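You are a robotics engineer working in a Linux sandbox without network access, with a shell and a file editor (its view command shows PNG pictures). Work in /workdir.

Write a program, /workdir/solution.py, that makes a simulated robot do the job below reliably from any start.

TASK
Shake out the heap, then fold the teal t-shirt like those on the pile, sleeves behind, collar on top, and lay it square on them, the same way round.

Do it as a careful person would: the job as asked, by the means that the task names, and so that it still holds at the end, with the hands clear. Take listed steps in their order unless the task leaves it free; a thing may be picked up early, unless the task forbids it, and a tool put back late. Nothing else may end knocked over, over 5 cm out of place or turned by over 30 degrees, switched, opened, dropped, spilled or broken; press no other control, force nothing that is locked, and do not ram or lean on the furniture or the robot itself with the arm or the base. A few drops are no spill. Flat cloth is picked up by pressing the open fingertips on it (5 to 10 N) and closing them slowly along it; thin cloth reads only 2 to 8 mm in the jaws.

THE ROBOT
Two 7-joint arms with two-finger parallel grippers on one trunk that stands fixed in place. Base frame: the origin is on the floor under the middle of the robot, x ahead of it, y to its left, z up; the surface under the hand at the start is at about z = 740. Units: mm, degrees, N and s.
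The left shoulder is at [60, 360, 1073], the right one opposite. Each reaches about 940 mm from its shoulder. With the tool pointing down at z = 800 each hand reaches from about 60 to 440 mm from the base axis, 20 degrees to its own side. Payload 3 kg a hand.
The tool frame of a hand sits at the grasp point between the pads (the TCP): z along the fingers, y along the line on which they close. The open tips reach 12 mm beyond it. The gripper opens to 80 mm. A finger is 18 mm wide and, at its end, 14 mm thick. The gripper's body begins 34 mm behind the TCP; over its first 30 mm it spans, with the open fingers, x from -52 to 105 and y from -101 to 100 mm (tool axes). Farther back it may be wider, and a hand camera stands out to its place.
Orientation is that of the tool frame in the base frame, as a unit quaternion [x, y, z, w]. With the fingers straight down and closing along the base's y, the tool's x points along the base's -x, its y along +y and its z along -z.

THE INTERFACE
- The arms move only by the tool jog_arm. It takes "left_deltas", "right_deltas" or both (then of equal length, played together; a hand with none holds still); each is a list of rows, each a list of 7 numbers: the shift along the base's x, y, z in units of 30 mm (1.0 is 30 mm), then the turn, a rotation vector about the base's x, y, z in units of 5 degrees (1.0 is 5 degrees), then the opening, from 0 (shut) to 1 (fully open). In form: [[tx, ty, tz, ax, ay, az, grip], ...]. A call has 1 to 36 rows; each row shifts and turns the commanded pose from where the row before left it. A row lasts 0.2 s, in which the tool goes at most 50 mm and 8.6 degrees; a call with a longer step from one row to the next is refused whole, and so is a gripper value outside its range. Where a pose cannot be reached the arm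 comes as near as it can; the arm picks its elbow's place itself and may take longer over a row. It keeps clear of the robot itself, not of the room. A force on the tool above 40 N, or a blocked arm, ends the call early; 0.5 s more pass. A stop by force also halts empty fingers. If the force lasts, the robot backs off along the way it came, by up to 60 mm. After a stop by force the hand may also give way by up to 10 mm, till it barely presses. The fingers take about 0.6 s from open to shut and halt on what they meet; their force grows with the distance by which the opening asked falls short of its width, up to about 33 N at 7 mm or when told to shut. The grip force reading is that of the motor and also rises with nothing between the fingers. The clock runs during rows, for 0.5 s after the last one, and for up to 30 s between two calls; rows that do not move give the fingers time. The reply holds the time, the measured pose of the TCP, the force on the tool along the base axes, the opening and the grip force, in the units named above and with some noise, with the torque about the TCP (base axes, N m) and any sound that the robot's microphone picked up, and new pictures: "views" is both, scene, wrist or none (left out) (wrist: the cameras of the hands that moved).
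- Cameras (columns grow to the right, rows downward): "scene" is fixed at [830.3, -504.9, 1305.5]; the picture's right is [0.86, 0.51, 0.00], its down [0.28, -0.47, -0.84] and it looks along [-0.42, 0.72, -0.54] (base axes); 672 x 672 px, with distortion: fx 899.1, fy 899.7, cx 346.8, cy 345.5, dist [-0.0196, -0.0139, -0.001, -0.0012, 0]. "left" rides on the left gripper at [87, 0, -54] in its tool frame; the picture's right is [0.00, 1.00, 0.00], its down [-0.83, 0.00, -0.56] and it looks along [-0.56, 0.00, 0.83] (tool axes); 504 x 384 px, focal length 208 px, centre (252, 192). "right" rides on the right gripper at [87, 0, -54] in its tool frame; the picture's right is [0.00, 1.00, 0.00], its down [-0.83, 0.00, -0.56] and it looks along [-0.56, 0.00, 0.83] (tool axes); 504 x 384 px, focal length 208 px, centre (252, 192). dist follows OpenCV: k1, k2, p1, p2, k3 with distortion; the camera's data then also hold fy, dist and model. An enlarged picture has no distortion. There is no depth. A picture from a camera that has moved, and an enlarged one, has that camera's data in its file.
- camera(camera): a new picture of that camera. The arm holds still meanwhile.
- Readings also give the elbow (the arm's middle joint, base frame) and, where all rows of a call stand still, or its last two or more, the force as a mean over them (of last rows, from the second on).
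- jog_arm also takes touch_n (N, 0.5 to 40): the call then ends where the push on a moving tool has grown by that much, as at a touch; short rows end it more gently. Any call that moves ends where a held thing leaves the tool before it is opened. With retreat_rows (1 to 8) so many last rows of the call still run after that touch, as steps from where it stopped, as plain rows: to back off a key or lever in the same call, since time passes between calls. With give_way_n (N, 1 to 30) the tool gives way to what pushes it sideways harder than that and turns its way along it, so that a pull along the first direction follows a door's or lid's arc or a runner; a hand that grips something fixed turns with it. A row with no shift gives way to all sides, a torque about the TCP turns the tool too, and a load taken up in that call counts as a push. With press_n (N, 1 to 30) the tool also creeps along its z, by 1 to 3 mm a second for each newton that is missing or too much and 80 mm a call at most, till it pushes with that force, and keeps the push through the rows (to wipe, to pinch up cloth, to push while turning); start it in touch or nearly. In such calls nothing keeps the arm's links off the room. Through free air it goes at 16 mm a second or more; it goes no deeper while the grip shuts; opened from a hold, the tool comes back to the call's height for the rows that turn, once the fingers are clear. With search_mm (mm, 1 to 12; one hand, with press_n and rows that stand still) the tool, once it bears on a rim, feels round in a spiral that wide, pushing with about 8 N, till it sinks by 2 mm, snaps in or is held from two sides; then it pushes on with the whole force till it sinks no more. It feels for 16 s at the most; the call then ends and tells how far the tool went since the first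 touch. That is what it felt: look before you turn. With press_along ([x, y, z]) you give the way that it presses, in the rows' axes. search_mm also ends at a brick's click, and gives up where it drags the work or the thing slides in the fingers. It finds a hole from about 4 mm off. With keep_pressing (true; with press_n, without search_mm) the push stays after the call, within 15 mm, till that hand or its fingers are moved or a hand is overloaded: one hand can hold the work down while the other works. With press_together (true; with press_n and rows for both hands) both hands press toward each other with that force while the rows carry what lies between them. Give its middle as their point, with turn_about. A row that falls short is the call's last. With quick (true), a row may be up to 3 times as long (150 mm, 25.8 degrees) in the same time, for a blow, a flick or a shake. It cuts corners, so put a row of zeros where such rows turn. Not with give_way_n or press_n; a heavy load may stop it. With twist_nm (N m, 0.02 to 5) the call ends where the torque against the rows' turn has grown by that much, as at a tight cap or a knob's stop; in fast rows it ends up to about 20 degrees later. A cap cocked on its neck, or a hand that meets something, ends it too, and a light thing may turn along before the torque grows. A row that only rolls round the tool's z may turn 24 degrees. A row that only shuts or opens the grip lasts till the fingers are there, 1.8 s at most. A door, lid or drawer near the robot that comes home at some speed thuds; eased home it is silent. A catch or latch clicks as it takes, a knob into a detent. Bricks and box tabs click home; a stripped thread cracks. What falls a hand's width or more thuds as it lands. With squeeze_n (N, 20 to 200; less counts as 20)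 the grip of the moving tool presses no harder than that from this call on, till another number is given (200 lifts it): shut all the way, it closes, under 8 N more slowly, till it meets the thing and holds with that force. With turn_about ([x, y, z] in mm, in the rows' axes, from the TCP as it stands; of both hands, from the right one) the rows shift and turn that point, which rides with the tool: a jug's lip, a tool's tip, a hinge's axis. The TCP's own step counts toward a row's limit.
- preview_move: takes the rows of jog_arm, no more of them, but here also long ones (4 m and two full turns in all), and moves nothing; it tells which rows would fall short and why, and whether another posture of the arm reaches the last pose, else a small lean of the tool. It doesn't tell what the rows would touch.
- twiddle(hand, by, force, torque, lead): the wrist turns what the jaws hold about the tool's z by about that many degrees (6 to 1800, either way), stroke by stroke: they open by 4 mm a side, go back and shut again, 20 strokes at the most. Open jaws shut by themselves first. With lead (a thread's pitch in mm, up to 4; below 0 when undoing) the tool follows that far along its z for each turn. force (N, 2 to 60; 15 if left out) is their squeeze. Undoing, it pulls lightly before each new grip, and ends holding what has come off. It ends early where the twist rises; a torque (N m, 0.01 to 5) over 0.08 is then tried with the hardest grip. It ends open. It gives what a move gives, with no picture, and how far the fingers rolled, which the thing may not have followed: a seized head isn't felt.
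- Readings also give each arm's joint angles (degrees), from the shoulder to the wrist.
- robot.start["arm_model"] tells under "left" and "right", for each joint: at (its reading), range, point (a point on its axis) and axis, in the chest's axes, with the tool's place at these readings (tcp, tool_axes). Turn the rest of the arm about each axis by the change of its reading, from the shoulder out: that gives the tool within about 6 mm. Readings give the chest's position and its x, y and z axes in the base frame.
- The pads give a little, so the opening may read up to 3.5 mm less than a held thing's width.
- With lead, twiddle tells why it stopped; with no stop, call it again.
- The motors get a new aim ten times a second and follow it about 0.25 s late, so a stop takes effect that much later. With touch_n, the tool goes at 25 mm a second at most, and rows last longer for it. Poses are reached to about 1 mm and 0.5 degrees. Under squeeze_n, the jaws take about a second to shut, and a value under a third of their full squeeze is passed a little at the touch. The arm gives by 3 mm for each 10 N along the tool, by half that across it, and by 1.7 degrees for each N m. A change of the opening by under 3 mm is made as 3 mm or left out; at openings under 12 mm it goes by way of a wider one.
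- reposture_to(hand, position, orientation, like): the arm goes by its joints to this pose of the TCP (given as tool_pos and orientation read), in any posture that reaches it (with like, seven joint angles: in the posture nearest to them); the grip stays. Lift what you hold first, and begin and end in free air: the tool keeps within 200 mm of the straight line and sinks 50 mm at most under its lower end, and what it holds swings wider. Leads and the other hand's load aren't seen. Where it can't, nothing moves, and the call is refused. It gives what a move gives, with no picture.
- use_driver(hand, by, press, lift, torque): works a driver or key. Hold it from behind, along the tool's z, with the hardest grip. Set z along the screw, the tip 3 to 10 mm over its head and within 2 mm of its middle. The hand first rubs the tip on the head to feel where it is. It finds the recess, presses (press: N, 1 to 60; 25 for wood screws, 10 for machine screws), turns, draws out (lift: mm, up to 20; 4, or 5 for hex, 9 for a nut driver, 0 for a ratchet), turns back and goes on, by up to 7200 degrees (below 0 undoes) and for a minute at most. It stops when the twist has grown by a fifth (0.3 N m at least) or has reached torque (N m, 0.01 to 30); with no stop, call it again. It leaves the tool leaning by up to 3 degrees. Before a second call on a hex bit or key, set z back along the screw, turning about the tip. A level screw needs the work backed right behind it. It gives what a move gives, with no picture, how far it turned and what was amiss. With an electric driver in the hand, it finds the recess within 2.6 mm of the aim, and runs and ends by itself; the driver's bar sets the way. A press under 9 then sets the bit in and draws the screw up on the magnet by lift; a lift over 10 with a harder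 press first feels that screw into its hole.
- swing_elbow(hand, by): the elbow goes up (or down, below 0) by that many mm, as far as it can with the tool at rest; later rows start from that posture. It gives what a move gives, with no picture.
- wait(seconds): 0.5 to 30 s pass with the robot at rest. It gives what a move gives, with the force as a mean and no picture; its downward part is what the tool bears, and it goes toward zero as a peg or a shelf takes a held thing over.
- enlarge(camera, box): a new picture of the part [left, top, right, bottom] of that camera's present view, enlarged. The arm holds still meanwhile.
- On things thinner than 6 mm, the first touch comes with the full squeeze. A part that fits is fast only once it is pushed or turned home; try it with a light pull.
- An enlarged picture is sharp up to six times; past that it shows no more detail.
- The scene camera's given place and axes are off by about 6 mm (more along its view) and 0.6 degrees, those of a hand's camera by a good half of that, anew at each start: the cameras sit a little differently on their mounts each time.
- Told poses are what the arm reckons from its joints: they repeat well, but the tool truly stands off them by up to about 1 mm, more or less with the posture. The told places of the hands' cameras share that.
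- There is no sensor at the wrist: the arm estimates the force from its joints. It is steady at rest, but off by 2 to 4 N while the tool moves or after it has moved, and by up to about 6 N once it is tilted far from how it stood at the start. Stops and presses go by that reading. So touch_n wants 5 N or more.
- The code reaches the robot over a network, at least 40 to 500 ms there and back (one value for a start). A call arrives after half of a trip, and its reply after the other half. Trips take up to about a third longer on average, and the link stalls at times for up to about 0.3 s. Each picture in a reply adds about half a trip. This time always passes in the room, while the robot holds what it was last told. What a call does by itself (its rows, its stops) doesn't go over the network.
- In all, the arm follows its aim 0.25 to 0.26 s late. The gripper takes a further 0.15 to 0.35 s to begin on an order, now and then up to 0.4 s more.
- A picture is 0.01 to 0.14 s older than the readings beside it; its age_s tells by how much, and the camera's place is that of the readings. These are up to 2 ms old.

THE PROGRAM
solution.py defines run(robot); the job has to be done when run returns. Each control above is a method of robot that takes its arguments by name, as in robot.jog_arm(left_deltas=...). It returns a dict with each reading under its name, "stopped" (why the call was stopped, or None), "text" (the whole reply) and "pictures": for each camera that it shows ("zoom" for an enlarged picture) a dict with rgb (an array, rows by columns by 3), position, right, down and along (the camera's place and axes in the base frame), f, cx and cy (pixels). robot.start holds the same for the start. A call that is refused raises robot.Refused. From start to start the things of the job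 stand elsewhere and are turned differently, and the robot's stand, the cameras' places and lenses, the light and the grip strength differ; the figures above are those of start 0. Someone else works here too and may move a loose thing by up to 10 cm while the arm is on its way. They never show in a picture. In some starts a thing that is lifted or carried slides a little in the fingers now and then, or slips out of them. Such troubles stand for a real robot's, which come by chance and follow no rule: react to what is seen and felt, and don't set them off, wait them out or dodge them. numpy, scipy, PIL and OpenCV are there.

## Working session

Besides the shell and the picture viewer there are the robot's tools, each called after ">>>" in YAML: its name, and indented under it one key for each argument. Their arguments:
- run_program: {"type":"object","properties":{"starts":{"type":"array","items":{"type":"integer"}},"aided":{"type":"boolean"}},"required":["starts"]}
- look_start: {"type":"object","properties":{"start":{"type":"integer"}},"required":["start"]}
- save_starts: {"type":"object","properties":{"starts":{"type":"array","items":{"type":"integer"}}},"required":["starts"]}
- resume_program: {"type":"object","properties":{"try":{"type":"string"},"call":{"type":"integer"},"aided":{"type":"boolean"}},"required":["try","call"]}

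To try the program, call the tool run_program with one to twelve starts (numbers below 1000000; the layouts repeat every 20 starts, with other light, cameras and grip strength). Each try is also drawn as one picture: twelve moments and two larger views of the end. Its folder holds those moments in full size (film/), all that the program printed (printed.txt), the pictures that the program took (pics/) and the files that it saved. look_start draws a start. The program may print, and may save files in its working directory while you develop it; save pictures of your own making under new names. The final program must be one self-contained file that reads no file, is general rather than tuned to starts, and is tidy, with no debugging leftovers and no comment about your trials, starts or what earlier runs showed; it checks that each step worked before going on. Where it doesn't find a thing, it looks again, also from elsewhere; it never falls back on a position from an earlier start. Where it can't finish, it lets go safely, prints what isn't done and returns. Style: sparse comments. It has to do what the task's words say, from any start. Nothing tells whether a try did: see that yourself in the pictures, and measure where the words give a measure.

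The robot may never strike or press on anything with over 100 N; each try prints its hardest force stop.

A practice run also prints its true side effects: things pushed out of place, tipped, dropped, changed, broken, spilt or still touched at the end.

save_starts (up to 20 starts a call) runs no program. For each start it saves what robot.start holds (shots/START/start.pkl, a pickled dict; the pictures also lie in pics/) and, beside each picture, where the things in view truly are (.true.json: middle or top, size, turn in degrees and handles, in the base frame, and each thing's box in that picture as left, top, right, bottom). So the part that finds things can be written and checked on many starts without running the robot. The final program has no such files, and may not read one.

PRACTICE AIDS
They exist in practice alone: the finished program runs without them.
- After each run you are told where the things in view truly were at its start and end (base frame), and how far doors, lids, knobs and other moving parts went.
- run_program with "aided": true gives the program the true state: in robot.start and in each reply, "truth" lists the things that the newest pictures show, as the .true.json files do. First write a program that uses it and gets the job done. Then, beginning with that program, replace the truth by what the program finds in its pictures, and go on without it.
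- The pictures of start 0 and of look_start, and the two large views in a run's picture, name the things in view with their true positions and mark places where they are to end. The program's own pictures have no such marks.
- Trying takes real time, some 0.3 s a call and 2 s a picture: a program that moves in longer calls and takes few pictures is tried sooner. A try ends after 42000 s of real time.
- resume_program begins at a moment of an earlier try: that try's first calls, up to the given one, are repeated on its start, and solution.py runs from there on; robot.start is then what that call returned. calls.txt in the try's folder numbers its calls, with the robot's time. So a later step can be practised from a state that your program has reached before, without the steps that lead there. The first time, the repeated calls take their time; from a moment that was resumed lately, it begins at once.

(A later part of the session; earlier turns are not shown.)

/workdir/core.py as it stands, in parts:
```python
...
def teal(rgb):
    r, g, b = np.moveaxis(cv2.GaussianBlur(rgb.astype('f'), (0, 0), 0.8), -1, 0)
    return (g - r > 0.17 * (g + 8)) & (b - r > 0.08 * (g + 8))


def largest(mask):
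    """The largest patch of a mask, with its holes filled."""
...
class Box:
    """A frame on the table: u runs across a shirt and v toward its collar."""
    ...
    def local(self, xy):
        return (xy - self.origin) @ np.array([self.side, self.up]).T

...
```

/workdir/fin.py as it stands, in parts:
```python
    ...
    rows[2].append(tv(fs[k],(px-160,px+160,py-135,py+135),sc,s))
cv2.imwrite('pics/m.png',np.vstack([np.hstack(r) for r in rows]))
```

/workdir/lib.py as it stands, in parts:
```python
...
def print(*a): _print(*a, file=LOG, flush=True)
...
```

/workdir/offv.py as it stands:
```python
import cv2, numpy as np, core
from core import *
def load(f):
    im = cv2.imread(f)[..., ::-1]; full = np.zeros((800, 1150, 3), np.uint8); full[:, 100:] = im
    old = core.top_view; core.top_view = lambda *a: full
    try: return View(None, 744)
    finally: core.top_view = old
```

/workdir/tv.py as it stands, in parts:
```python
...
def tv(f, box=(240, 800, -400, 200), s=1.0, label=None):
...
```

>>> run_program:
  starts: [40,42,43,44,45,47,49,51,54,56,57,58]
  aided: true

```text
start 40: the program ran to its end; ended at 326 s after 144 calls; force stops 0; side effects: none; picture: runs/029_start40/film.png
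truly, at the start (base frame, mm): teal t-shirt middle [487.0, -159.0, 772.0], its own corners (two of the hem, then the upper outer ends) [[566.0, -154.0, 741.0], [494.0, -163.0, 741.0], [438.0, -61.0, 741.0], [542.0, -236.0, 741.0]], the middle of its top edge [403.0, -137.0, 745.0], 20% lying open; folded orange t-shirt middle [462.0, -567.0, 779.0], turned -74.0 degrees; folded yellow t-shirt middle [465.0, -560.0, 758.0], turned -76.0 degrees; beige laundry board middle [465.0, -562.0, 744.0], turned -75.0 degrees; mixer tap leaflet middle [994.0, 430.0, 873.0], turned -90.0 degrees
truly, at the end (base frame, mm): teal t-shirt middle [462.0, -561.0, 802.0], its own corners (two of the hem, then the upper outer ends) [[503.0, -471.0, 795.0], [563.0, -564.0, 794.0], [511.0, -583.0, 799.0], [461.0, -505.0, 799.0]], the middle of its top edge [578.0, -516.0, 791.0], 29% lying open; folded orange t-shirt middle [475.0, -559.0, 779.0], turned -68.0 degrees; folded yellow t-shirt middle [479.0, -551.0, 758.0], turned -71.0 degrees; beige laundry board middle [479.0, -553.0, 744.0], turned -69.0 degrees

start 42: the program ran to its end; ended at 330 s after 155 calls; force stops 0; side effects: none; picture: runs/029_start42/film.png
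truly, at the start (base frame, mm): teal t-shirt middle [493.0, -141.0, 772.0], its own corners (two of the hem, then the upper outer ends) [[414.0, -145.0, 741.0], [486.0, -137.0, 741.0], [542.0, -239.0, 741.0], [438.0, -64.0, 741.0]], the middle of its top edge [577.0, -163.0, 745.0], 20% lying open; folded orange t-shirt middle [463.0, -533.0, 779.0], turned -104.0 degrees; folded yellow t-shirt middle [470.0, -528.0, 758.0], turned -107.0 degrees; beige laundry board middle [470.0, -530.0, 744.0], turned -106.0 degrees
truly, at the end (base frame, mm): teal t-shirt middle [447.0, -533.0, 804.0], its own corners (two of the hem, then the upper outer ends) [[553.0, -493.0, 796.0], [520.0, -589.0, 797.0], [458.0, -588.0, 801.0], [485.0, -474.0, 806.0]], the middle of its top edge [559.0, -576.0, 791.0], 29% lying open; folded orange t-shirt middle [464.0, -536.0, 779.0], turned -102.0 degrees; folded yellow t-shirt middle [471.0, -532.0, 758.0], turned -105.0 degrees; beige laundry board middle [470.0, -533.0, 744.0], turned -103.0 degrees

start 43: the program ran to its end; ended at 369 s after 153 calls; force stops 0; side effects: none; picture: runs/029_start43/film.png
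truly, at the start (base frame, mm): teal t-shirt middle [493.0, -141.0, 772.0], its own corners (two of the hem, then the upper outer ends) [[414.0, -145.0, 741.0], [486.0, -137.0, 741.0], [542.0, -239.0, 741.0], [438.0, -64.0, 741.0]], the middle of its top edge [577.0, -163.0, 745.0], 20% lying open; folded orange t-shirt middle [427.0, -494.0, 779.0], turned -93.0 degrees; folded yellow t-shirt middle [433.0, -488.0, 758.0], turned -95.0 degrees; beige laundry board middle [432.0, -490.0, 744.0], turned -94.0 degrees
truly, at the end (base frame, mm): teal t-shirt middle [454.0, -501.0, 803.0], its own corners (two of the hem, then the upper outer ends) [[520.0, -424.0, 796.0], [555.0, -518.0, 799.0], [487.0, -534.0, 799.0], [477.0, -428.0, 801.0]], the middle of its top edge [573.0, -484.0, 791.0], 29% lying open; folded orange t-shirt middle [464.0, -502.0, 779.0], turned -80.0 degrees; folded yellow t-shirt middle [468.0, -495.0, 758.0], turned -82.0 degrees; beige laundry board middle [468.0, -497.0, 744.0], turned -81.0 degrees

start 44: the program ran to its end; ended at 335 s after 142 calls; force stops 0; side effects: none; picture: runs/029_start44/film.png
truly, at the start (base frame, mm): teal t-shirt middle [487.0, -159.0, 772.0], its own corners (two of the hem, then the upper outer ends) [[566.0, -154.0, 741.0], [494.0, -163.0, 741.0], [438.0, -61.0, 741.0], [542.0, -236.0, 741.0]], the middle of its top edge [403.0, -137.0, 745.0], 20% lying open
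truly, at the end (base frame, mm): teal t-shirt middle [440.0, -605.0, 804.0], its own corners (two of the hem, then the upper outer ends) [[531.0, -570.0, 795.0], [517.0, -660.0, 801.0], [451.0, -678.0, 805.0], [491.0, -536.0, 804.0]], the middle of its top edge [559.0, -641.0, 790.0], 30% lying open; folded orange t-shirt middle [449.0, -607.0, 779.0], turned -102.0 degrees; folded yellow t-shirt middle [456.0, -603.0, 758.0], turned -105.0 degrees; beige laundry board middle [455.0, -604.0, 744.0], turned -103.0 degrees

start 45: the program ran to its end; ended at 331 s after 150 calls; force stops 0; side effects: none; picture: runs/029_start45/film.png
truly, at the start (base frame, mm): teal t-shirt middle [493.0, -141.0, 772.0], its own corners (two of the hem, then the upper outer ends) [[414.0, -145.0, 741.0], [486.0, -137.0, 741.0], [542.0, -239.0, 741.0], [438.0, -64.0, 741.0]], the middle of its top edge [577.0, -163.0, 745.0], 20% lying open; folded orange t-shirt middle [468.0, -445.0, 779.0], turned -95.0 degrees; folded yellow t-shirt middle [474.0, -440.0, 758.0], turned -97.0 degrees; beige laundry board middle [473.0, -441.0, 744.0], turned -96.0 degrees
truly, at the end (base frame, mm): teal t-shirt middle [461.0, -446.0, 804.0], its own corners (two of the hem, then the upper outer ends) [[548.0, -386.0, 795.0], [552.0, -503.0, 795.0], [470.0, -497.0, 810.0], [488.0, -388.0, 799.0]], the middle of its top edge [582.0, -450.0, 791.0], 29% lying open; folded orange t-shirt middle [471.0, -446.0, 779.0], turned -90.0 degrees; folded yellow t-shirt middle [477.0, -440.0, 758.0], turned -93.0 degrees; beige laundry board middle [477.0, -442.0, 744.0], turned -91.0 degrees

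start 47: the program ran to its end; ended at 654 s after 254 calls; force stops 0; side effects: none; picture: runs/029_start47/film.png
truly, at the start (base frame, mm): teal t-shirt middle [487.0, -159.0, 772.0], its own corners (two of the hem, then the upper outer ends) [[566.0, -154.0, 741.0], [494.0, -163.0, 741.0], [438.0, -61.0, 741.0], [542.0, -236.0, 741.0]], the middle of its top edge [403.0, -137.0, 745.0], 20% lying open; folded orange t-shirt middle [464.0, -486.0, 779.0], turned -113.0 degrees; folded yellow t-shirt middle [471.0, -482.0, 758.0], turned -116.0 degrees; beige laundry board middle [470.0, -483.0, 744.0], turned -114.0 degrees
truly, at the end (base frame, mm): teal t-shirt middle [451.0, -487.0, 803.0], its own corners (two of the hem, then the upper outer ends) [[543.0, -455.0, 795.0], [536.0, -547.0, 794.0], [488.0, -527.0, 809.0], [494.0, -434.0, 805.0]], the middle of its top edge [567.0, -522.0, 791.0], 27% lying open; folded orange t-shirt middle [468.0, -489.0, 779.0], turned -99.0 degrees; folded yellow t-shirt middle [474.0, -484.0, 758.0], turned -102.0 degrees; beige laundry board middle [474.0, -486.0, 744.0], turned -100.0 degrees

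start 49: the program ran to its end; ended at 368 s after 150 calls; force stops 0; side effects: none; picture: runs/029_start49/film.png
truly, at the start (base frame, mm): teal t-shirt middle [493.0, -141.0, 772.0], its own corners (two of the hem, then the upper outer ends) [[414.0, -145.0, 741.0], [486.0, -137.0, 741.0], [542.0, -239.0, 741.0], [438.0, -64.0, 741.0]], the middle of its top edge [577.0, -163.0, 745.0], 20% lying open; folded orange t-shirt middle [467.0, -484.0, 779.0], turned -101.0 degrees; folded yellow t-shirt middle [474.0, -479.0, 758.0], turned -104.0 degrees; beige laundry board middle [473.0, -480.0, 744.0], turned -103.0 degrees
truly, at the end (base frame, mm): teal t-shirt middle [440.0, -482.0, 804.0], its own corners (two of the hem, then the upper outer ends) [[546.0, -461.0, 794.0], [526.0, -538.0, 794.0], [467.0, -538.0, 805.0], [490.0, -444.0, 801.0]], the middle of its top edge [558.0, -494.0, 791.0], 27% lying open; folded orange t-shirt middle [471.0, -487.0, 779.0], turned -97.0 degrees; folded yellow t-shirt middle [477.0, -481.0, 758.0], turned -100.0 degrees; beige laundry board middle [477.0, -483.0, 744.0], turned -98.0 degrees

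start 51: the program ran to its end; ended at 348 s after 153 calls; force stops 0; side effects: none; picture: runs/029_start51/film.png
truly, at the start (base frame, mm): teal t-shirt middle [493.0, -141.0, 772.0], its own corners (two of the hem, then the upper outer ends) [[414.0, -145.0, 741.0], [486.0, -137.0, 741.0], [542.0, -239.0, 741.0], [438.0, -64.0, 741.0]], the middle of its top edge [577.0, -163.0, 745.0], 20% lying open
truly, at the end (base frame, mm): teal t-shirt middle [478.0, -548.0, 802.0], its own corners (two of the hem, then the upper outer ends) [[488.0, -430.0, 790.0], [570.0, -549.0, 795.0], [533.0, -568.0, 805.0], [473.0, -489.0, 806.0]], the middle of its top edge [599.0, -501.0, 786.0], 31% lying open; folded orange t-shirt middle [487.0, -546.0, 779.0], turned -62.0 degrees; folded yellow t-shirt middle [490.0, -538.0, 758.0], turned -64.0 degrees; beige laundry board middle [490.0, -539.0, 744.0], turned -63.0 degrees; foam whipper leaflet middle [994.0, 430.0, 1193.0], turned -90.0 degrees

start 54: the program ran to its end; ended at 397 s after 169 calls; force stops 0; side effects: none; picture: runs/029_start54/film.png
truly, at the start (base frame, mm): teal t-shirt middle [493.0, -141.0, 772.0], its own corners (two of the hem, then the upper outer ends) [[414.0, -145.0, 741.0], [486.0, -137.0, 741.0], [542.0, -239.0, 741.0], [438.0, -64.0, 741.0]], the middle of its top edge [577.0, -163.0, 745.0], 20% lying open; foam whipper leaflet middle [994.0, 430.0, 1193.0], turned -90.0 degrees; folded orange t-shirt middle [470.0, -547.0, 779.0], turned -67.0 degrees; folded yellow t-shirt middle [472.0, -540.0, 758.0], turned -70.0 degrees; beige laundry board middle [473.0, -541.0, 744.0], turned -68.0 degrees
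truly, at the end (base frame, mm): teal t-shirt middle [479.0, -554.0, 803.0], its own corners (two of the hem, then the upper outer ends) [[533.0, -462.0, 794.0], [572.0, -578.0, 797.0], [519.0, -602.0, 801.0], [501.0, -479.0, 800.0]], the middle of its top edge [600.0, -514.0, 790.0], 30% lying open; folded orange t-shirt middle [487.0, -548.0, 779.0], turned -65.0 degrees; folded yellow t-shirt middle [489.0, -540.0, 758.0], turned -68.0 degrees; beige laundry board middle [490.0, -541.0, 744.0], turned -66.0 degrees; foam whipper leaflet middle [994.0, 430.0, 1193.0], turned -90.0 degrees

start 56: the program ran to its end; ended at 377 s after 156 calls; force stops 0; side effects: none; picture: runs/029_start56/film.png
truly, at the start (base frame, mm): teal t-shirt middle [493.0, -141.0, 772.0], its own corners (two of the hem, then the upper outer ends) [[414.0, -145.0, 741.0], [486.0, -137.0, 741.0], [542.0, -239.0, 741.0], [438.0, -64.0, 741.0]], the middle of its top edge [577.0, -163.0, 745.0], 20% lying open; folded orange t-shirt middle [454.0, -467.0, 779.0], turned -91.0 degrees; mixer tap leaflet middle [994.0, 430.0, 873.0], turned -90.0 degrees; folded yellow t-shirt middle [460.0, -461.0, 758.0], turned -94.0 degrees; beige laundry board middle [459.0, -463.0, 744.0], turned -92.0 degrees
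truly, at the end (base frame, mm): teal t-shirt middle [469.0, -478.0, 803.0], its own corners (two of the hem, then the upper outer ends) [[544.0, -402.0, 796.0], [568.0, -481.0, 797.0], [526.0, -517.0, 799.0], [458.0, -464.0, 794.0]], the middle of its top edge [585.0, -452.0, 791.0], 28% lying open; folded orange t-shirt middle [490.0, -476.0, 779.0], turned -78.0 degrees; folded yellow t-shirt middle [495.0, -469.0, 758.0], turned -81.0 degrees; beige laundry board middle [495.0, -471.0, 744.0], turned -80.0 degrees

start 57: the program ran to its end; ended at 349 s after 142 calls; force stops 0; side effects: none; picture: runs/029_start57/film.png
truly, at the start (base frame, mm): teal t-shirt middle [493.0, -141.0, 772.0], its own corners (two of the hem, then the upper outer ends) [[414.0, -145.0, 741.0], [486.0, -137.0, 741.0], [542.0, -239.0, 741.0], [438.0, -64.0, 741.0]], the middle of its top edge [577.0, -163.0, 745.0], 20% lying open
truly, at the end (base frame, mm): teal t-shirt middle [466.0, -613.0, 803.0], its own corners (two of the hem, then the upper outer ends) [[542.0, -546.0, 794.0], [560.0, -643.0, 795.0], [496.0, -668.0, 799.0], [490.0, -554.0, 799.0]], the middle of its top edge [588.0, -609.0, 791.0], 28% lying open; folded orange t-shirt middle [480.0, -617.0, 779.0], turned -85.0 degrees; folded yellow t-shirt middle [485.0, -610.0, 758.0], turned -87.0 degrees; beige laundry board middle [485.0, -612.0, 744.0], turned -86.0 degrees

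start 58: the program ran to its end; ended at 354 s after 143 calls; force stops 0; side effects: none; picture: runs/029_start58/film.png
truly, at the start (base frame, mm): teal t-shirt middle [487.0, -159.0, 772.0], its own corners (two of the hem, then the upper outer ends) [[566.0, -154.0, 741.0], [494.0, -163.0, 741.0], [438.0, -61.0, 741.0], [542.0, -236.0, 741.0]], the middle of its top edge [403.0, -137.0, 745.0], 20% lying open
truly, at the end (base frame, mm): teal t-shirt middle [466.0, -607.0, 803.0], its own corners (two of the hem, then the upper outer ends) [[566.0, -578.0, 794.0], [534.0, -683.0, 800.0], [448.0, -645.0, 814.0], [525.0, -550.0, 798.0]], the middle of its top edge [575.0, -663.0, 791.0], 28% lying open; folded orange t-shirt middle [476.0, -615.0, 779.0], turned -110.0 degrees; folded yellow t-shirt middle [484.0, -611.0, 758.0], turned -112.0 degrees; beige laundry board middle [483.0, -612.0, 744.0], turned -111.0 degrees
```

```bash
cd /workdir; for d in runs/029*; do echo $d; grep '^==' $d/log.txt | cut -c4-135; done
```

```text
runs/029_start40
pile 454.5 -566.9 dir 18.1 size 190.8 231.0 top 783.2 ([462.0, -567.0, 779.0], 16.0)
top00 area 29 fit inf o=-220,0 up=0 fold 90 -280 False False
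hang [435. -45.]
top01 area 101 fit 0.060 o=253,-228 up=35 fold 49 101 False True
top02 area 98 fit 0.084 o=670,-97 up=-175 fold -93 -300 True True
top03 area 139 fit 0.036 o=729,-108 up=179 fold 90 -280 spread
front False
top04 area 108 fit 0.032 o=730,-104 up=179 fold -179 -92
top05 area 74 176.1 426.4
top06 area 36 172.1 219.3
slid to 445 -374 dir 5 (aim 465 -372 8) [([452.0, -375.0, 779.0], 4.0)]
top07 area 36 172.0 219.5
swing -8.8 sides 79 -96 w 7.5 7.0 [   3.  -16. -216.]
swing -4.1 sides 84 -92 w 7.5 7.0 [   2.   -7. -217.]
top08 area 41 off -6 0 turn 3 185.3 232.4 over l/near/r/far 8 4 -7 3
slid to 466 -555 dir 26 (aim 455 -567 18) [([475.0, -559.0, 779.0], 22.0)]
runs/029_start42
pile 459.7 -533.5 dir -13.8 size 188.3 228.3 top 793.0 ([463.0, -533.0, 779.0], -14.0)
top00 area 29 fit inf o=-220,0 up=0 fold 90 -280 False False
slid to 458 -579 dir -12 (aim 470 -574 -14) [([462.0, -578.0, 779.0], -13.0)]
hang [475.  80.]
top01 area 105 fit 0.045 o=264,-267 up=36 fold 50 101 False True
top02 area 104 fit 0.044 o=665,-117 up=-176 fold -92 -308 True True
top03 area 143 fit 0.028 o=728,-113 up=179 fold 90 -280 spread
front False
top04 area 112 fit 0.030 o=731,-113 up=177 fold 179 -90
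top05 area 81 189.8 432.6
TROUBLE the left hand fell short
top06 area 39 187.6 216.8
slid to 459 -382 dir 9 (aim 465 -372 8) [([463.0, -381.0, 779.0], 9.0)]
top07 area 39 187.7 216.6
swing 5.6 sides 103 -91 w 6.6 7.3 [  14.  -13. -210.]
swing 3.6 sides 101 -94 w 6.6 7.3 [  14.  -18. -209.]
top08 area 41 off 0 -5 turn -0 189.0 229.1 over l/near/r/far 2 7 1 -2
slid to 455 -537 dir -12 (aim 460 -534 -14) [([464.0, -536.0, 779.0], -12.0)]
runs/029_start43
pile 422.9 -491.8 dir -1.8 size 186.8 227.4 top 793.4 ([427.0, -494.0, 779.0], -3.0)
top00 area 29 fit inf o=-220,0 up=0 fold 90 -280 False False
slid to 433 -553 dir -0 (aim 470 -552 -2) [([437.0, -555.0, 779.0], -1.0)]
hang [488.  10.]
top01 area 109 fit 0.041 o=267,-265 up=35 fold 49 92 False True
top02 area 109 fit 0.029 o=675,-130 up=-177 fold -91 -314 True True
top03 area 145 fit 0.025 o=734,-111 up=-178 fold 90 -280 spread
front False
top04 area 117 fit 0.020 o=735,-112 up=-178 fold 179 -102
top05 area 83 195.6 433.0
TROUBLE the left hand fell short
top06 area 39 190.3 216.6
slid to 442 -379 dir 10 (aim 465 -372 8) [([446.0, -380.0, 779.0], 9.0)]
top07 area 39 189.9 216.6
swing -8.8 sides 91 -109 w 6.4 7.6 [  24.  -24. -217.]
swing -3.3 sides 98 -105 w 6.4 7.6 [  20.  -12. -219.]
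top08 area 42 off -3 3 turn 1 193.1 228.2 over l/near/r/far 10 -0 2 5
slid to 461 -499 dir 13 (aim 423 -492 -2) [([464.0, -502.0, 779.0], 10.0)]
runs/029_start44
pile 446.2 -604.0 dir -14.3 size 188.0 228.5 top 794.9 ([446.0, -605.0, 779.0], -15.0)
top00 area 30 fit inf o=-220,0 up=0 fold 90 -280 False False
hang [485.   9.]
top01 area 109 fit 0.036 o=276,-278 up=37 fold 49 92 False True
top02 area 108 fit 0.036 o=674,-112 up=-175 fold -92 -313 True True
top03 area 144 fit 0.032 o=730,-111 up=178 fold 90 -280 spread
front False
top04 area 116 fit 0.022 o=731,-109 up=177 fold 177 -95
top05 area 84 196.9 438.0
TROUBLE the left hand fell short
top06 area 41 194.3 224.3
slid to 454 -378 dir 11 (aim 465 -372 8) [([454.0, -379.0, 779.0], 10.0)]
top07 area 41 194.5 224.5
swing 4.6 sides 104 -95 w 7.6 7.6 [  16.   -5. -218.]
top08 area 43 off -1 3 turn 1 192.0 231.4 over l/near/r/far 5 -1 3 5
slid to 452 -607 dir -10 (aim 446 -604 -14) [([449.0, -607.0, 779.0], -12.0)]
runs/029_start45
pile 465.2 -445.7 dir -4.2 size 187.7 228.0 top 795.5 ([468.0, -445.0, 779.0], -5.0)
top00 area 30 fit inf o=-220,0 up=0 fold 90 -280 False False
slid to 477 -558 dir 0 (aim 470 -557 -4) [([480.0, -557.0, 779.0], 0.0)]
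hang [481.  40.]
top01 area 106 fit 0.044 o=270,-276 up=37 fold 49 96 False True
top02 area 108 fit 0.034 o=673,-131 up=-178 fold -91 -313 True True
top03 area 145 fit 0.026 o=733,-111 up=179 fold 90 -280 spread
front False
top04 area 114 fit 0.020 o=735,-110 up=178 fold 179 -96
top05 area 82 191.8 434.9
TROUBLE the left hand fell short
top06 area 39 189.2 217.0
slid to 461 -381 dir 10 (aim 465 -372 8) [([463.0, -380.0, 779.0], 9.0)]
top07 area 39 189.2 217.0
swing -0.6 sides 90 -91 w 7.8 7.2 [  21.   -8. -212.]
top08 area 42 off -2 3 turn 0 192.3 226.0 over l/near/r/far 6 -4 2 4
slid to 471 -446 dir 1 (aim 465 -446 -4) [([471.0, -446.0, 779.0], 0.0)]
runs/029_start47
pile 455.9 -482.2 dir -22.1 size 187.8 228.4 top 786.0 ([464.0, -486.0, 779.0], -23.0)
top00 area 29 fit inf o=-220,0 up=0 fold 90 -280 False False
slid to 434 -588 dir -20 (aim 470 -585 -22) [([442.0, -591.0, 779.0], -21.0)]
hang [436. -23.]
top01 area 60 fit 0.361 o=285,-348 up=84 fold 0 0 False False
hang [469. -66.]
top02 area 58 fit 0.318 o=329,-340 up=91 fold 0 0 False False
hang [464.  63.]
top03 area 64 fit 0.266 o=348,-337 up=88 fold 0 0 False False
hang [435.  83.]
top04 area 62 fit 0.297 o=369,-325 up=91 fold 0 0 False False
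hang [496. -40.]
top05 area 99 fit 0.035 o=606,-131 up=-175 fold -89 -286 True True
top06 area 125 fit 0.033 o=780,-113 up=-179 fold 90 47 False True
top07 area 110 fit 0.057 o=673,-84 up=-174 fold -94 -334 True True
top08 area 139 fit 0.042 o=730,-108 up=-177 fold 90 -280 spread
front False
top09 area 111 fit 0.035 o=733,-107 up=-179 fold -179 -95
top10 area 74 177.2 425.7
top11 area 36 177.2 213.4
slid to 459 -377 dir 9 (aim 465 -372 8) [([467.0, -379.0, 779.0], 8.0)]
top12 area 36 176.6 213.0
swing -6.1 sides 81 -93 w 7.4 6.7 [  16.  -29. -210.]
swing -3.2 sides 84 -90 w 7.4 6.7 [  13.  -21. -211.]
top13 area 39 off -0 -3 turn -0 179.2 224.2 over l/near/r/far -2 1 -3 -3
slid to 456 -486 dir -9 (aim 456 -482 -22) [([468.0, -489.0, 779.0], -9.0)]
runs/029_start49
pile 458.0 -483.0 dir -10.4 size 187.4 227.5 top 793.1 ([467.0, -484.0, 779.0], -11.0)
top00 area 29 fit inf o=-220,0 up=0 fold 90 -280 False False
slid to 456 -571 dir -9 (aim 470 -568 -10) [([465.0, -571.0, 779.0], -9.0)]
hang [491.  44.]
top01 area 104 fit 0.046 o=268,-271 up=37 fold 49 99 False True
top02 area 105 fit 0.039 o=662,-129 up=-177 fold -92 -307 True True
top03 area 143 fit 0.025 o=734,-115 up=-179 fold 90 -280 spread
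front False
top04 area 110 fit 0.023 o=737,-112 up=179 fold -179 -91
top05 area 77 181.1 432.7
TROUBLE the left hand fell short
top06 area 36 176.0 212.0
slid to 459 -380 dir 10 (aim 465 -372 8) [([467.0, -380.0, 779.0], 9.0)]
top07 area 36 175.8 212.0
swing 0.5 sides 83 -83 w 7.3 7.8 [   7.   -5. -197.]
top08 area 38 off -2 -15 turn -3 178.7 221.6 over l/near/r/far -1 13 -1 -15
slid to 446 -483 dir -9 (aim 458 -483 -10) [([471.0, -487.0, 779.0], -7.0)]
runs/029_start51
pile 449.6 -550.7 dir 23.9 size 186.6 227.1 top 788.0 ([454.0, -549.0, 779.0], 23.0)
top00 area 29 fit inf o=-220,0 up=0 fold 90 -280 False False
slid to 476 -588 dir 27 (aim 470 -586 24) [([480.0, -587.0, 779.0], 25.0)]
hang [503.  47.]
top01 area 103 fit 0.041 o=258,-285 up=37 fold 49 104 False True
top02 area 105 fit 0.042 o=669,-119 up=-176 fold -91 -312 True True
top03 area 140 fit 0.034 o=733,-110 up=179 fold 90 -280 spread
front False
top04 area 111 fit 0.027 o=734,-108 up=178 fold -179 -95
top05 area 78 184.1 429.9
TROUBLE the left hand fell short
top06 area 40 189.3 224.2
slid to 441 -378 dir 10 (aim 465 -372 8) [([446.0, -377.0, 779.0], 9.0)]
top07 area 40 189.6 224.2
swing 0.5 sides 96 -95 w 7.6 6.8 [  22.  -26. -219.]
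top08 area 43 off -5 3 turn 0 192.8 232.5 over l/near/r/far 12 0 -2 7
slid to 483 -543 dir 30 (aim 450 -551 24) [([487.0, -546.0, 779.0], 28.0)]
runs/029_start54
pile 466.1 -552.7 dir 24.0 size 188.4 228.5 top 789.6 ([470.0, -547.0, 779.0], 23.0)
top00 area 29 fit inf o=-220,0 up=0 fold 90 -280 False False
TROUBLE move stopped: stopped in row 4 (left hand): the held thing left the tool; the commanded pose is now the measured one
top01 area 40 fit inf o=-220,0 up=0 fold 90 -280 False False
slid to 481 -592 dir 25 (aim 470 -587 24) [([484.0, -587.0, 779.0], 24.0)]
hang [476.  17.]
top02 area 106 fit 0.032 o=259,-278 up=37 fold 49 97 False True
top03 area 107 fit 0.035 o=673,-131 up=-177 fold -91 -314 True True
top04 area 141 fit 0.029 o=733,-114 up=179 fold 90 -280 spread
front False
top05 area 108 fit 0.027 o=734,-112 up=178 fold -179 -88
top06 area 77 182.9 431.7
TROUBLE the left hand fell short
top07 area 39 186.0 225.4
slid to 452 -384 dir 10 (aim 465 -372 8) [([455.0, -380.0, 779.0], 9.0)]
top08 area 39 186.1 225.1
swing 1.7 sides 98 -95 w 7.3 6.5 [  18.  -18. -221.]
top09 area 42 off 0 5 turn -1 189.7 238.3 over l/near/r/far 3 2 5 13
slid to 488 -553 dir 25 (aim 466 -553 24) [([487.0, -548.0, 779.0], 25.0)]
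runs/029_start56
pile 448.5 -465.4 dir 0.0 size 186.0 227.0 top 795.9 ([454.0, -467.0, 779.0], -1.0)
top00 area 29 fit inf o=-220,0 up=0 fold 90 -280 False False
slid to 465 -550 dir 2 (aim 470 -548 0) [([470.0, -552.0, 779.0], 1.0)]
hang [490.   9.]
top01 area 112 fit 0.032 o=267,-282 up=37 fold 49 84 False True
top02 area 106 fit 0.034 o=664,-130 up=-177 fold -92 -308 True True
top03 area 144 fit 0.030 o=727,-108 up=-179 fold 90 -280 spread
front False
top04 area 113 fit 0.024 o=731,-110 up=178 fold 179 -91
top05 area 79 185.3 435.2
TROUBLE the left hand fell short
top06 area 37 181.6 214.6
slid to 463 -376 dir 10 (aim 465 -372 8) [([468.0, -378.0, 779.0], 9.0)]
top07 area 37 181.6 214.7
swing -4.7 sides 86 -95 w 7.7 7.0 [  14.  -11. -208.]
top08 area 39 off -4 -7 turn 3 181.7 224.9 over l/near/r/far 7 7 -3 -5
slid to 476 -473 dir 16 (aim 449 -465 0) [([490.0, -476.0, 779.0], 12.0)]
runs/029_start57
pile 464.2 -609.9 dir 2.1 size 186.3 226.7 top 790.1 ([468.0, -611.0, 779.0], 1.0)
top00 area 29 fit inf o=-220,0 up=0 fold 90 -280 False False
hang [483.  56.]
top01 area 106 fit 0.041 o=262,-279 up=37 fold 49 94 False True
top02 area 105 fit 0.034 o=665,-124 up=-176 fold -92 -307 True True
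top03 area 144 fit 0.025 o=730,-108 up=-179 fold 90 -280 spread
front False
top04 area 112 fit 0.023 o=732,-107 up=179 fold 178 -91
top05 area 77 181.2 429.0
TROUBLE the left hand fell short
top06 area 37 178.6 216.9
slid to 450 -377 dir 15 (aim 465 -372 8) [([454.0, -377.0, 779.0], 14.0)]
top07 area 37 178.1 217.3
swing 2.2 sides 100 -96 w 7.4 8.5 [   9.  -14. -214.]
top08 area 40 off -7 2 turn 1 184.4 227.2 over l/near/r/far 11 -1 -5 4
slid to 476 -610 dir 8 (aim 464 -610 2) [([480.0, -617.0, 779.0], 5.0)]
runs/029_start58
pile 478.7 -611.3 dir -21.1 size 186.8 227.9 top 786.7 ([483.0, -612.0, 779.0], -22.0)
top00 area 29 fit inf o=-220,0 up=0 fold 90 -280 False False
hang [499. -23.]
top01 area 108 fit 0.034 o=259,-283 up=37 fold 48 91 False True
top02 area 105 fit 0.041 o=666,-117 up=-177 fold -91 -310 True True
top03 area 138 fit 0.040 o=730,-114 up=178 fold 90 -280 spread
front False
top04 area 109 fit 0.033 o=731,-114 up=177 fold -178 -96
top05 area 77 185.4 427.7
TROUBLE the left hand fell short
top06 area 38 182.3 217.3
slid to 464 -379 dir 9 (aim 465 -372 8) [([469.0, -378.0, 779.0], 8.0)]
top07 area 38 182.4 217.3
swing 3.9 sides 95 -88 w 6.7 7.0 [  12.  -10. -214.]
top08 area 39 off -7 2 turn 1 184.1 227.0 over l/near/r/far 10 -2 -4 3
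slid to 475 -609 dir -18 (aim 479 -611 -21) [([476.0, -615.0, 779.0], -20.0)]
```

```bash
cd /workdir && cp core.py core_v2.py && cat > ends.py <<'EOF'
import sys, glob, cv2, numpy as np, re
run = sys.argv[1]; ims = []
for d in sorted(glob.glob(f'runs/{run}_start*'), key=lambda d: int(d.split('start')[1])):
    z = sorted(glob.glob(d + '/pics/*_zoom.png'))
    im = cv2.imread(z[-1]); s = 400 / max(im.shape[:2]); im = cv2.resize(im, None, fx=s, fy=s, interpolation=cv2.INTER_AREA)
    c = np.zeros((400, 400, 3), np.uint8); c[:im.shape[0], :im.shape[1]] = im; cv2.putText(c, d.split('start')[1], (4, 20), 0, .7, (0, 0, 255), 2); ims.append(c)
while len(ims) % 4: ims.append(ims[0] * 0)
cv2.imwrite('pics/m.png', np.vstack([np.hstack(ims[i:i + 4]) for i in range(0, len(ims), 4)]))
EOF
python ends.py 029; grep -h -B2 'TROUBLE the left hand fell' runs/029_start4[2345]/log.txt | cut -c1-300; grep -c 'out of reach' runs/029*/log.txt
```

```text
102 fold_length.let_go jog_ t=224(82) |350 -31 831 F1 w28.3 q-10,146 |344 -173 830 F3 w27.6 q56,145
103 fold_length jog_ t=226(9) |417 52 914 F3 w28.3 q25,154 |391 -235 893 F1 w27.6 q75,140 right hand out of reach, approached as far as the arm can: row 3 (row 3: joint 6, 7 at its end (1 is at the shoulder); short by 31.0 mm and 0.0 degrees)
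== TROUBLE the left hand fell short
--
102 fold_length.carry_over jog_ t=262(185) |370 -45 780 F3 w7.4 q-20,141 |373 -188 780 F2 w3.5 q-8,148
103 fold_length.let_go jog_ t=264(87) |344 -46 790 F3 w28.3 q-23,144 |348 -188 831 F2 w27.6 q4,170 left hand out of reach, approached as far as the arm can: row 4 (row 4: the arm would meet the other arm; short by 41.0 mm and 0.0 degrees)
== TROUBLE the left hand fell short
--
92 fold_length.let_go jog_ t=230(211) |343 -16 830 F2 w28.3 q-20,152 |333 -159 830 F1 w28.3 q54,144
93 fold_length jog_ t=231(2) |400 49 896 F3 w28.3 q12,157 |381 -221 891 F2 w28.3 q68,139 right hand out of reach, approached as far as the arm can: row 3 (row 3: joint 6, 7 at its end (1 is at the shoulder); short by 9.0 mm and 0.0 degrees)
== TROUBLE the left hand fell short
--
100 fold_length.let_go jog_ t=235(83) |347 -25 829 F3 w27.5 q-19,150 |341 -167 831 F5 w27.5 q53,144
101 fold_length jog_ t=236(1) |419 62 917 F2 w27.5 q5,156 |391 -233 894 F3 w27.5 q76,140 right hand out of reach, approached as far as the arm can: row 4 (row 4: joint 6, 7 at its end (1 is at the shoulder); short by 37.0 mm and 1.0 degrees)
== TROUBLE the left hand fell short
runs/029_start40/log.txt:0
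runs/029_start42/log.txt:3
runs/029_start43/log.txt:1
runs/029_start44/log.txt:3
runs/029_start45/log.txt:3
runs/029_start47/log.txt:0
runs/029_start49/log.txt:3
runs/029_start51/log.txt:3
runs/029_start54/log.txt:3
runs/029_start56/log.txt:3
runs/029_start57/log.txt:3
runs/029_start58/log.txt:2
```

View /workdir/pics/m.png

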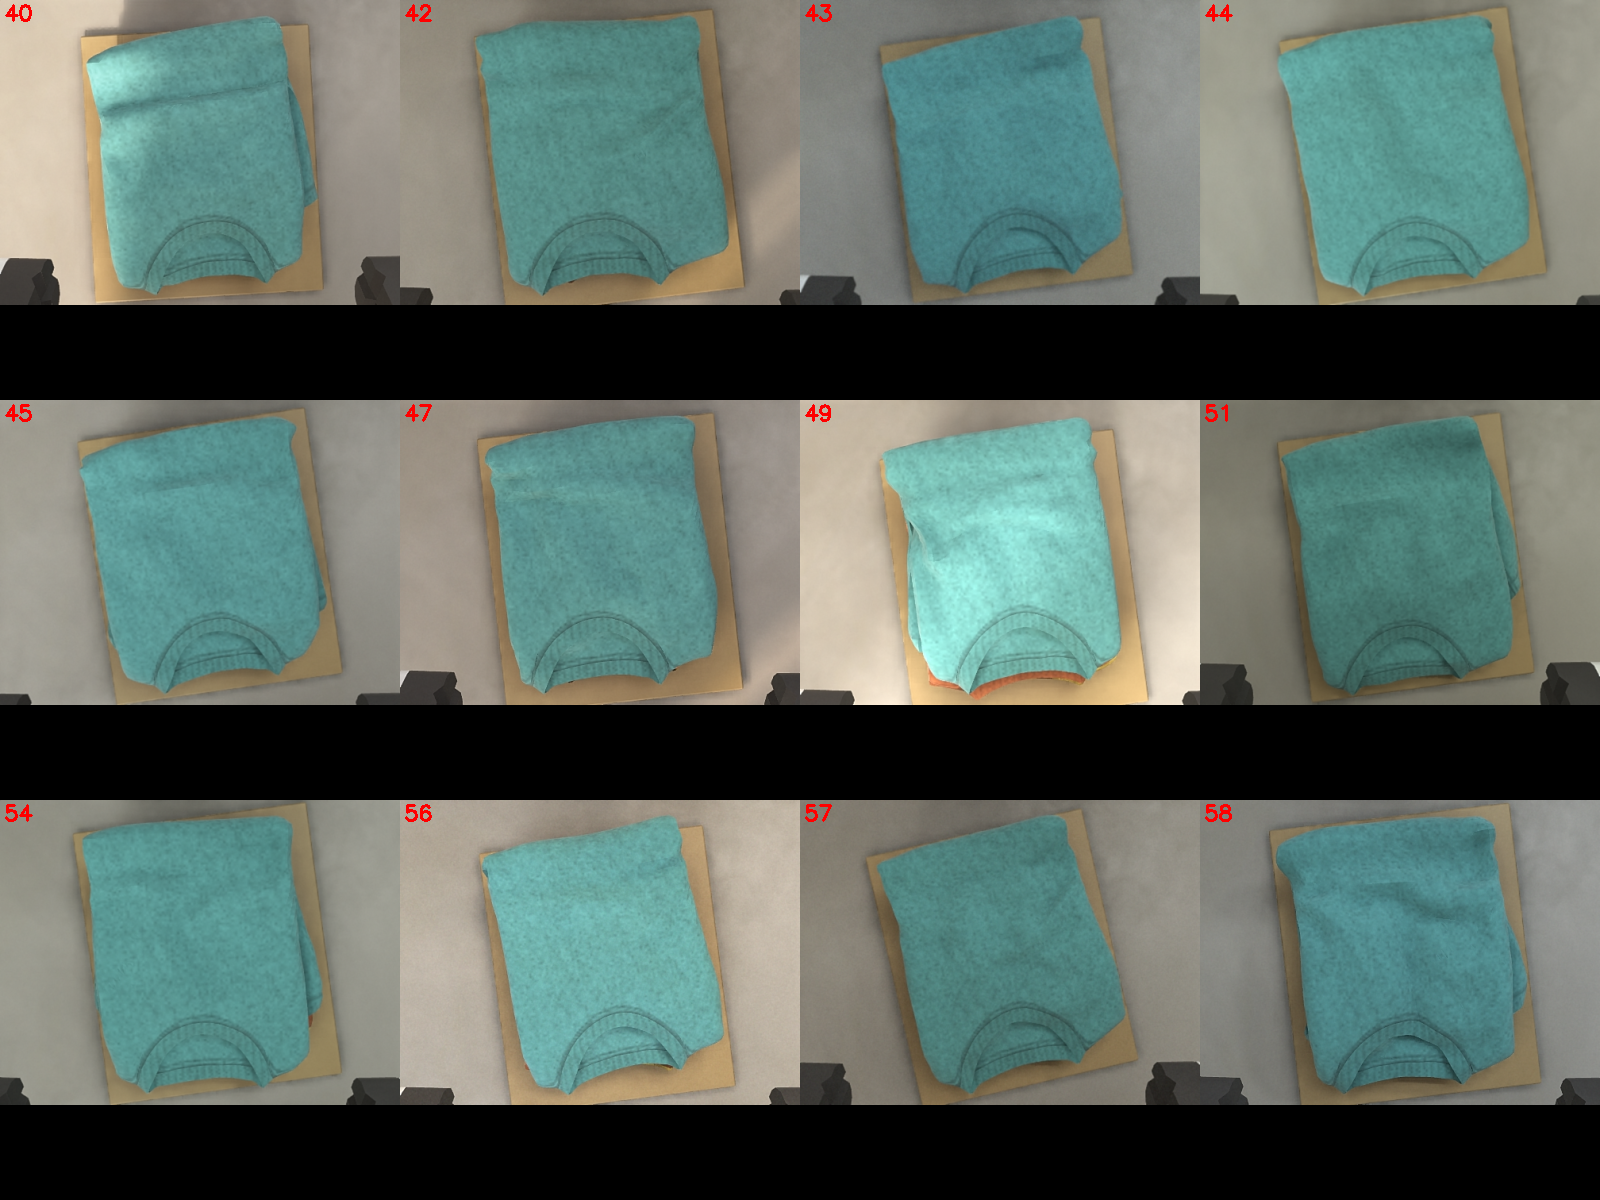

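```bash
cd /workdir && cat > fin.py <<'EOF'
import sys, glob, re, core
from tv import *
run=sys.argv[1]; starts=sys.argv[2].split(','); sc=float(sys.argv[3]); rows=[[],[],[],[]]
for s in starts:
    d=f'runs/{run}_start{s}/'; L=open(d+'log.txt').read(); fs=sorted(glob.glob(d+'top*.png'))
    k=int(re.findall(r'== top(\d+) area \d+ off',L)[-1]); k0=int(re.findall(r'== top(\d+) .*spread',L)[-1])
    for r,f,h,w in ((1,fs[k0+2],460,135),(2,fs[k-1],260,135),(3,fs[k],270,135)):
        im=cv2.imread(f); m=core.largest(core.teal(im[...,::-1])); x,y=np.argwhere(m).mean(0).astype(int)+(200,-800)
        rows[r].append(tv(f,(x-h//2,x+h//2,y-w,y+w),sc,s))
    rows[0].append(cv2.resize(tv(fs[k0],(260,760,-380,160),sc,s),(rows[1][-1].shape[1],int(250*sc)),interpolation=cv2.INTER_AREA))
cv2.imwrite('pics/m.png',np.vstack([np.hstack(r) for r in rows]))
EOF
python fin.py 029 40,51,54,58,49,44 1.05
```

```text
(no output)
```

View /workdir/pics/m.png

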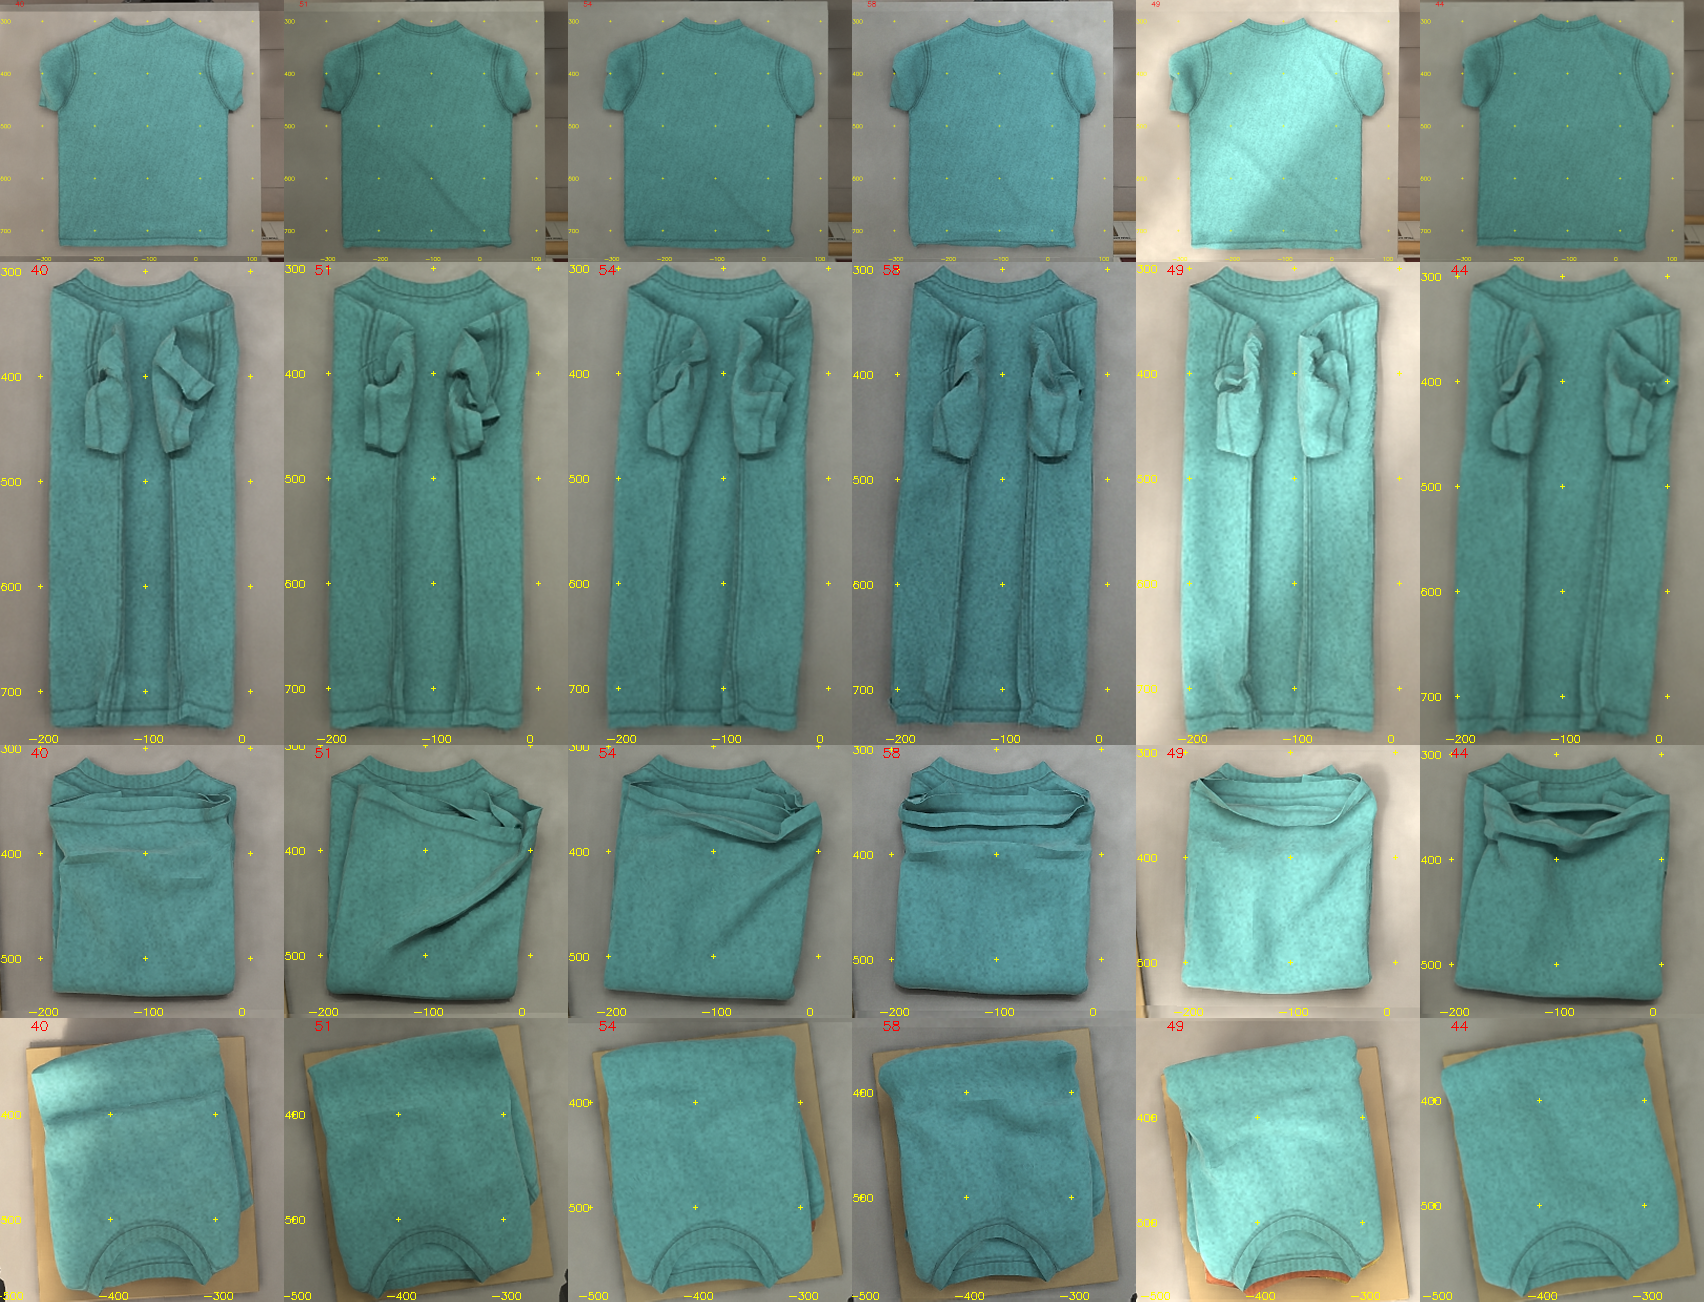

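```bash
cd /workdir && for s in 40 51 54 58 49; do grep 'fold_length' runs/029_start$s/log.txt | tail -4 | cut -c1-260; done; cat > lines.py <<'EOF'
import sys, glob, re, pickle
from offv import *
run = sys.argv[1]; R = []
for d in sorted(glob.glob(f'runs/{run}_start*')):
    L = open(d + '/log.txt').read(); k0 = int(re.findall(r'== top(\d+) .*spread', L)[-1])
    o, up, *_ = pickle.load(open(f'{d}/top{k0:02d}.pkl', 'rb')); b = Box(o, up)
    f = b.local(load(f'{d}/top{k0:02d}.png').points); s = b.local(load(f'{d}/top{k0+2:02d}.png').points)
    def side(uv, v): n = uv[np.abs(uv[:, 1] - v) < 6, 0]; return n.max(), -n.min()
    tips = s[s[:, 1] > s[:, 1].max() - 14, 0]; c = (tips.max() + tips.min()) / 2
    row = [f[:, 0].max(), -f[:, 0].min(), c] + [x for v in (385, 320, 220, 30) for x in side(s, v)]; R.append(row)
    print(d[-2:], 'sleeves %.0f %.0f collar %.0f | v385 %.0f %.0f | v320 %.0f %.0f | v220 %.0f %.0f | v30 %.0f %.0f' % tuple(row))
print(np.mean(R, 0).round(), np.std(R, 0).round())
EOF
python lines.py 029
```

```text
92 fold_length.pinch jog_ t=219(64) |699 -37 758 F8 w7.2 q12,76 |697 -174 757 F7 w6.4 q11,101
93 fold_length.carry_over jog_ t=223(159) |388 -31 780 F3 w6.7 q-15,142 |386 -173 781 F2 w4.9 q-7,144
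94 fold_length.let_go jog_ t=227(108) |364 -31 832 F2 w27.8 q-18,148 |362 -173 831 F1 w27.8 q-76,161
95 fold_length jog_ t=229(18) |442 79 941 F2 w27.8 q-2,154 |440 -282 941 F1 w27.8 q-117,159
100 fold_length.pinch jog_ t=236(79) |704 -40 759 F6 w4.8 q22,74 |702 -178 757 F8 w6.0 q18,99
101 fold_length.carry_over jog_ t=241(166) |378 -35 780 F2 w4.4 q-20,139 |377 -177 780 F0 w5.6 q-9,146
102 fold_length.let_go jog_ t=244(84) |353 -34 831 F2 w27.6 q-12,145 |352 -176 832 F1 w27.6 q59,146
103 fold_length jog_ t=245(32) |416 49 913 F1 w27.6 q17,154 |401 -242 896 F1 w27.6 q80,140 right hand out of reach, approached as far as the arm can: row 3 (row 3: joint 6, 7 at its end (1 is at the shoulder); short by 27.0 mm and 0.0 degrees)
115 fold_length.pinch jog_ t=272(69) |704 -51 759 F6 w3.9 q13,71 |702 -188 756 F7 w5.7 q18,100
116 fold_length.carry_over jog_ t=277(78) |380 -36 781 F1 w3.6 q-16,142 |374 -178 781 F2 w5.5 q-12,147
117 fold_length.let_go jog_ t=284(84) |356 -35 832 F2 w27.8 q-18,148 |349 -177 832 F0 w28.3 q56,145
118 fold_length jog_ t=286(15) |420 48 915 F2 w27.8 q6,154 |393 -238 892 F1 w28.3 q77,140 right hand out of reach, approached as far as the arm can: row 3 (row 3: joint 6, 7 at its end (1 is at the shoulder); short by 35.0 mm and 1.0 degrees)
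90 fold_length.pinch jog_ t=223(52) |724 -47 757 F8 w49.6 q14,63 |719 -185 757 F7 w49.6 q10,95
91 fold_length.pinch jog_ t=225(72) |702 -48 758 F8 w6.0 q14,73 |697 -183 758 F8 w5.9 q11,102
92 fold_length.carry_over jog_ t=230(193) |383 -29 779 F3 w5.0 q-15,143 |377 -173 779 F2 w3.8 q-12,146
93 fold_length.let_go jog_ t=234(114) |358 -27 815 F2 w28.0 q-18,148 |351 -171 830 F2 w27.9 q-80,162 left hand out of reach, approached as far as the arm can: row 4 (row 4: the arm would meet the other arm; short by 14.0 mm and 0.0 degrees)
97 fold_length.pinch jog_ t=242(68) |704 -49 758 F6 w7.0 q13,72 |707 -186 756 F9 w7.0 q18,99
98 fold_length.carry_over jog_ t=247(167) |375 -42 779 F2 w6.8 q-17,141 |372 -185 778 F3 w6.8 q-9,147
99 fold_length.let_go jog_ t=250(78) |350 -41 831 F3 w27.8 q-18,147 |347 -184 830 F2 w27.8 q61,144
100 fold_length jog_ t=251(12) |393 13 886 F3 w27.8 q-2,152 |383 -233 876 F3 w27.8 q70,140 right hand out of reach, approached as far as the arm can: row 2 (row 2: joint 6, 7 at its end (1 is at the shoulder); short by 12.0 mm and 0.0 degrees)
40 sleeves 190 199 collar -4 | v385 91 84 | v320 92 83 | v220 91 85 | v30 90 84
42 sleeves 201 203 collar 1 | v385 109 85 | v320 103 89 | v220 97 93 | v30 91 97
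43 sleeves 203 209 collar -4 | v385 105 89 | v320 105 92 | v220 103 93 | v30 95 94
44 sleeves 196 201 collar -3 | v385 109 91 | v320 107 91 | v220 104 96 | v30 93 94
45 sleeves 208 203 collar 3 | v385 107 85 | v320 107 88 | v220 101 91 | v30 96 93
47 sleeves 197 200 collar 1 | v385 101 76 | v320 101 79 | v220 97 82 | v30 92 81
49 sleeves 207 201 collar -2 | v385 96 85 | v320 93 88 | v220 91 90 | v30 90 91
51 sleeves 198 200 collar -2 | v385 98 87 | v320 95 88 | v220 94 90 | v30 94 89
54 sleeves 199 203 collar 1 | v385 94 83 | v320 91 87 | v220 90 92 | v30 84 98
56 sleeves 210 200 collar -5 | v385 101 86 | v320 98 87 | v220 94 91 | v30 88 94
57 sleeves 207 201 collar -5 | v385 104 81 | v320 101 82 | v220 96 85 | v30 89 91
58 sleeves 191 200 collar -2 | v385 96 80 | v320 96 84 | v220 95 88 | v30 93 92
[201. 202.  -2. 101.  84.  99.  86.  96.  90.  91.  91.] [6. 2. 2. 6. 4. 5. 4. 5. 4. 3. 5.]
```

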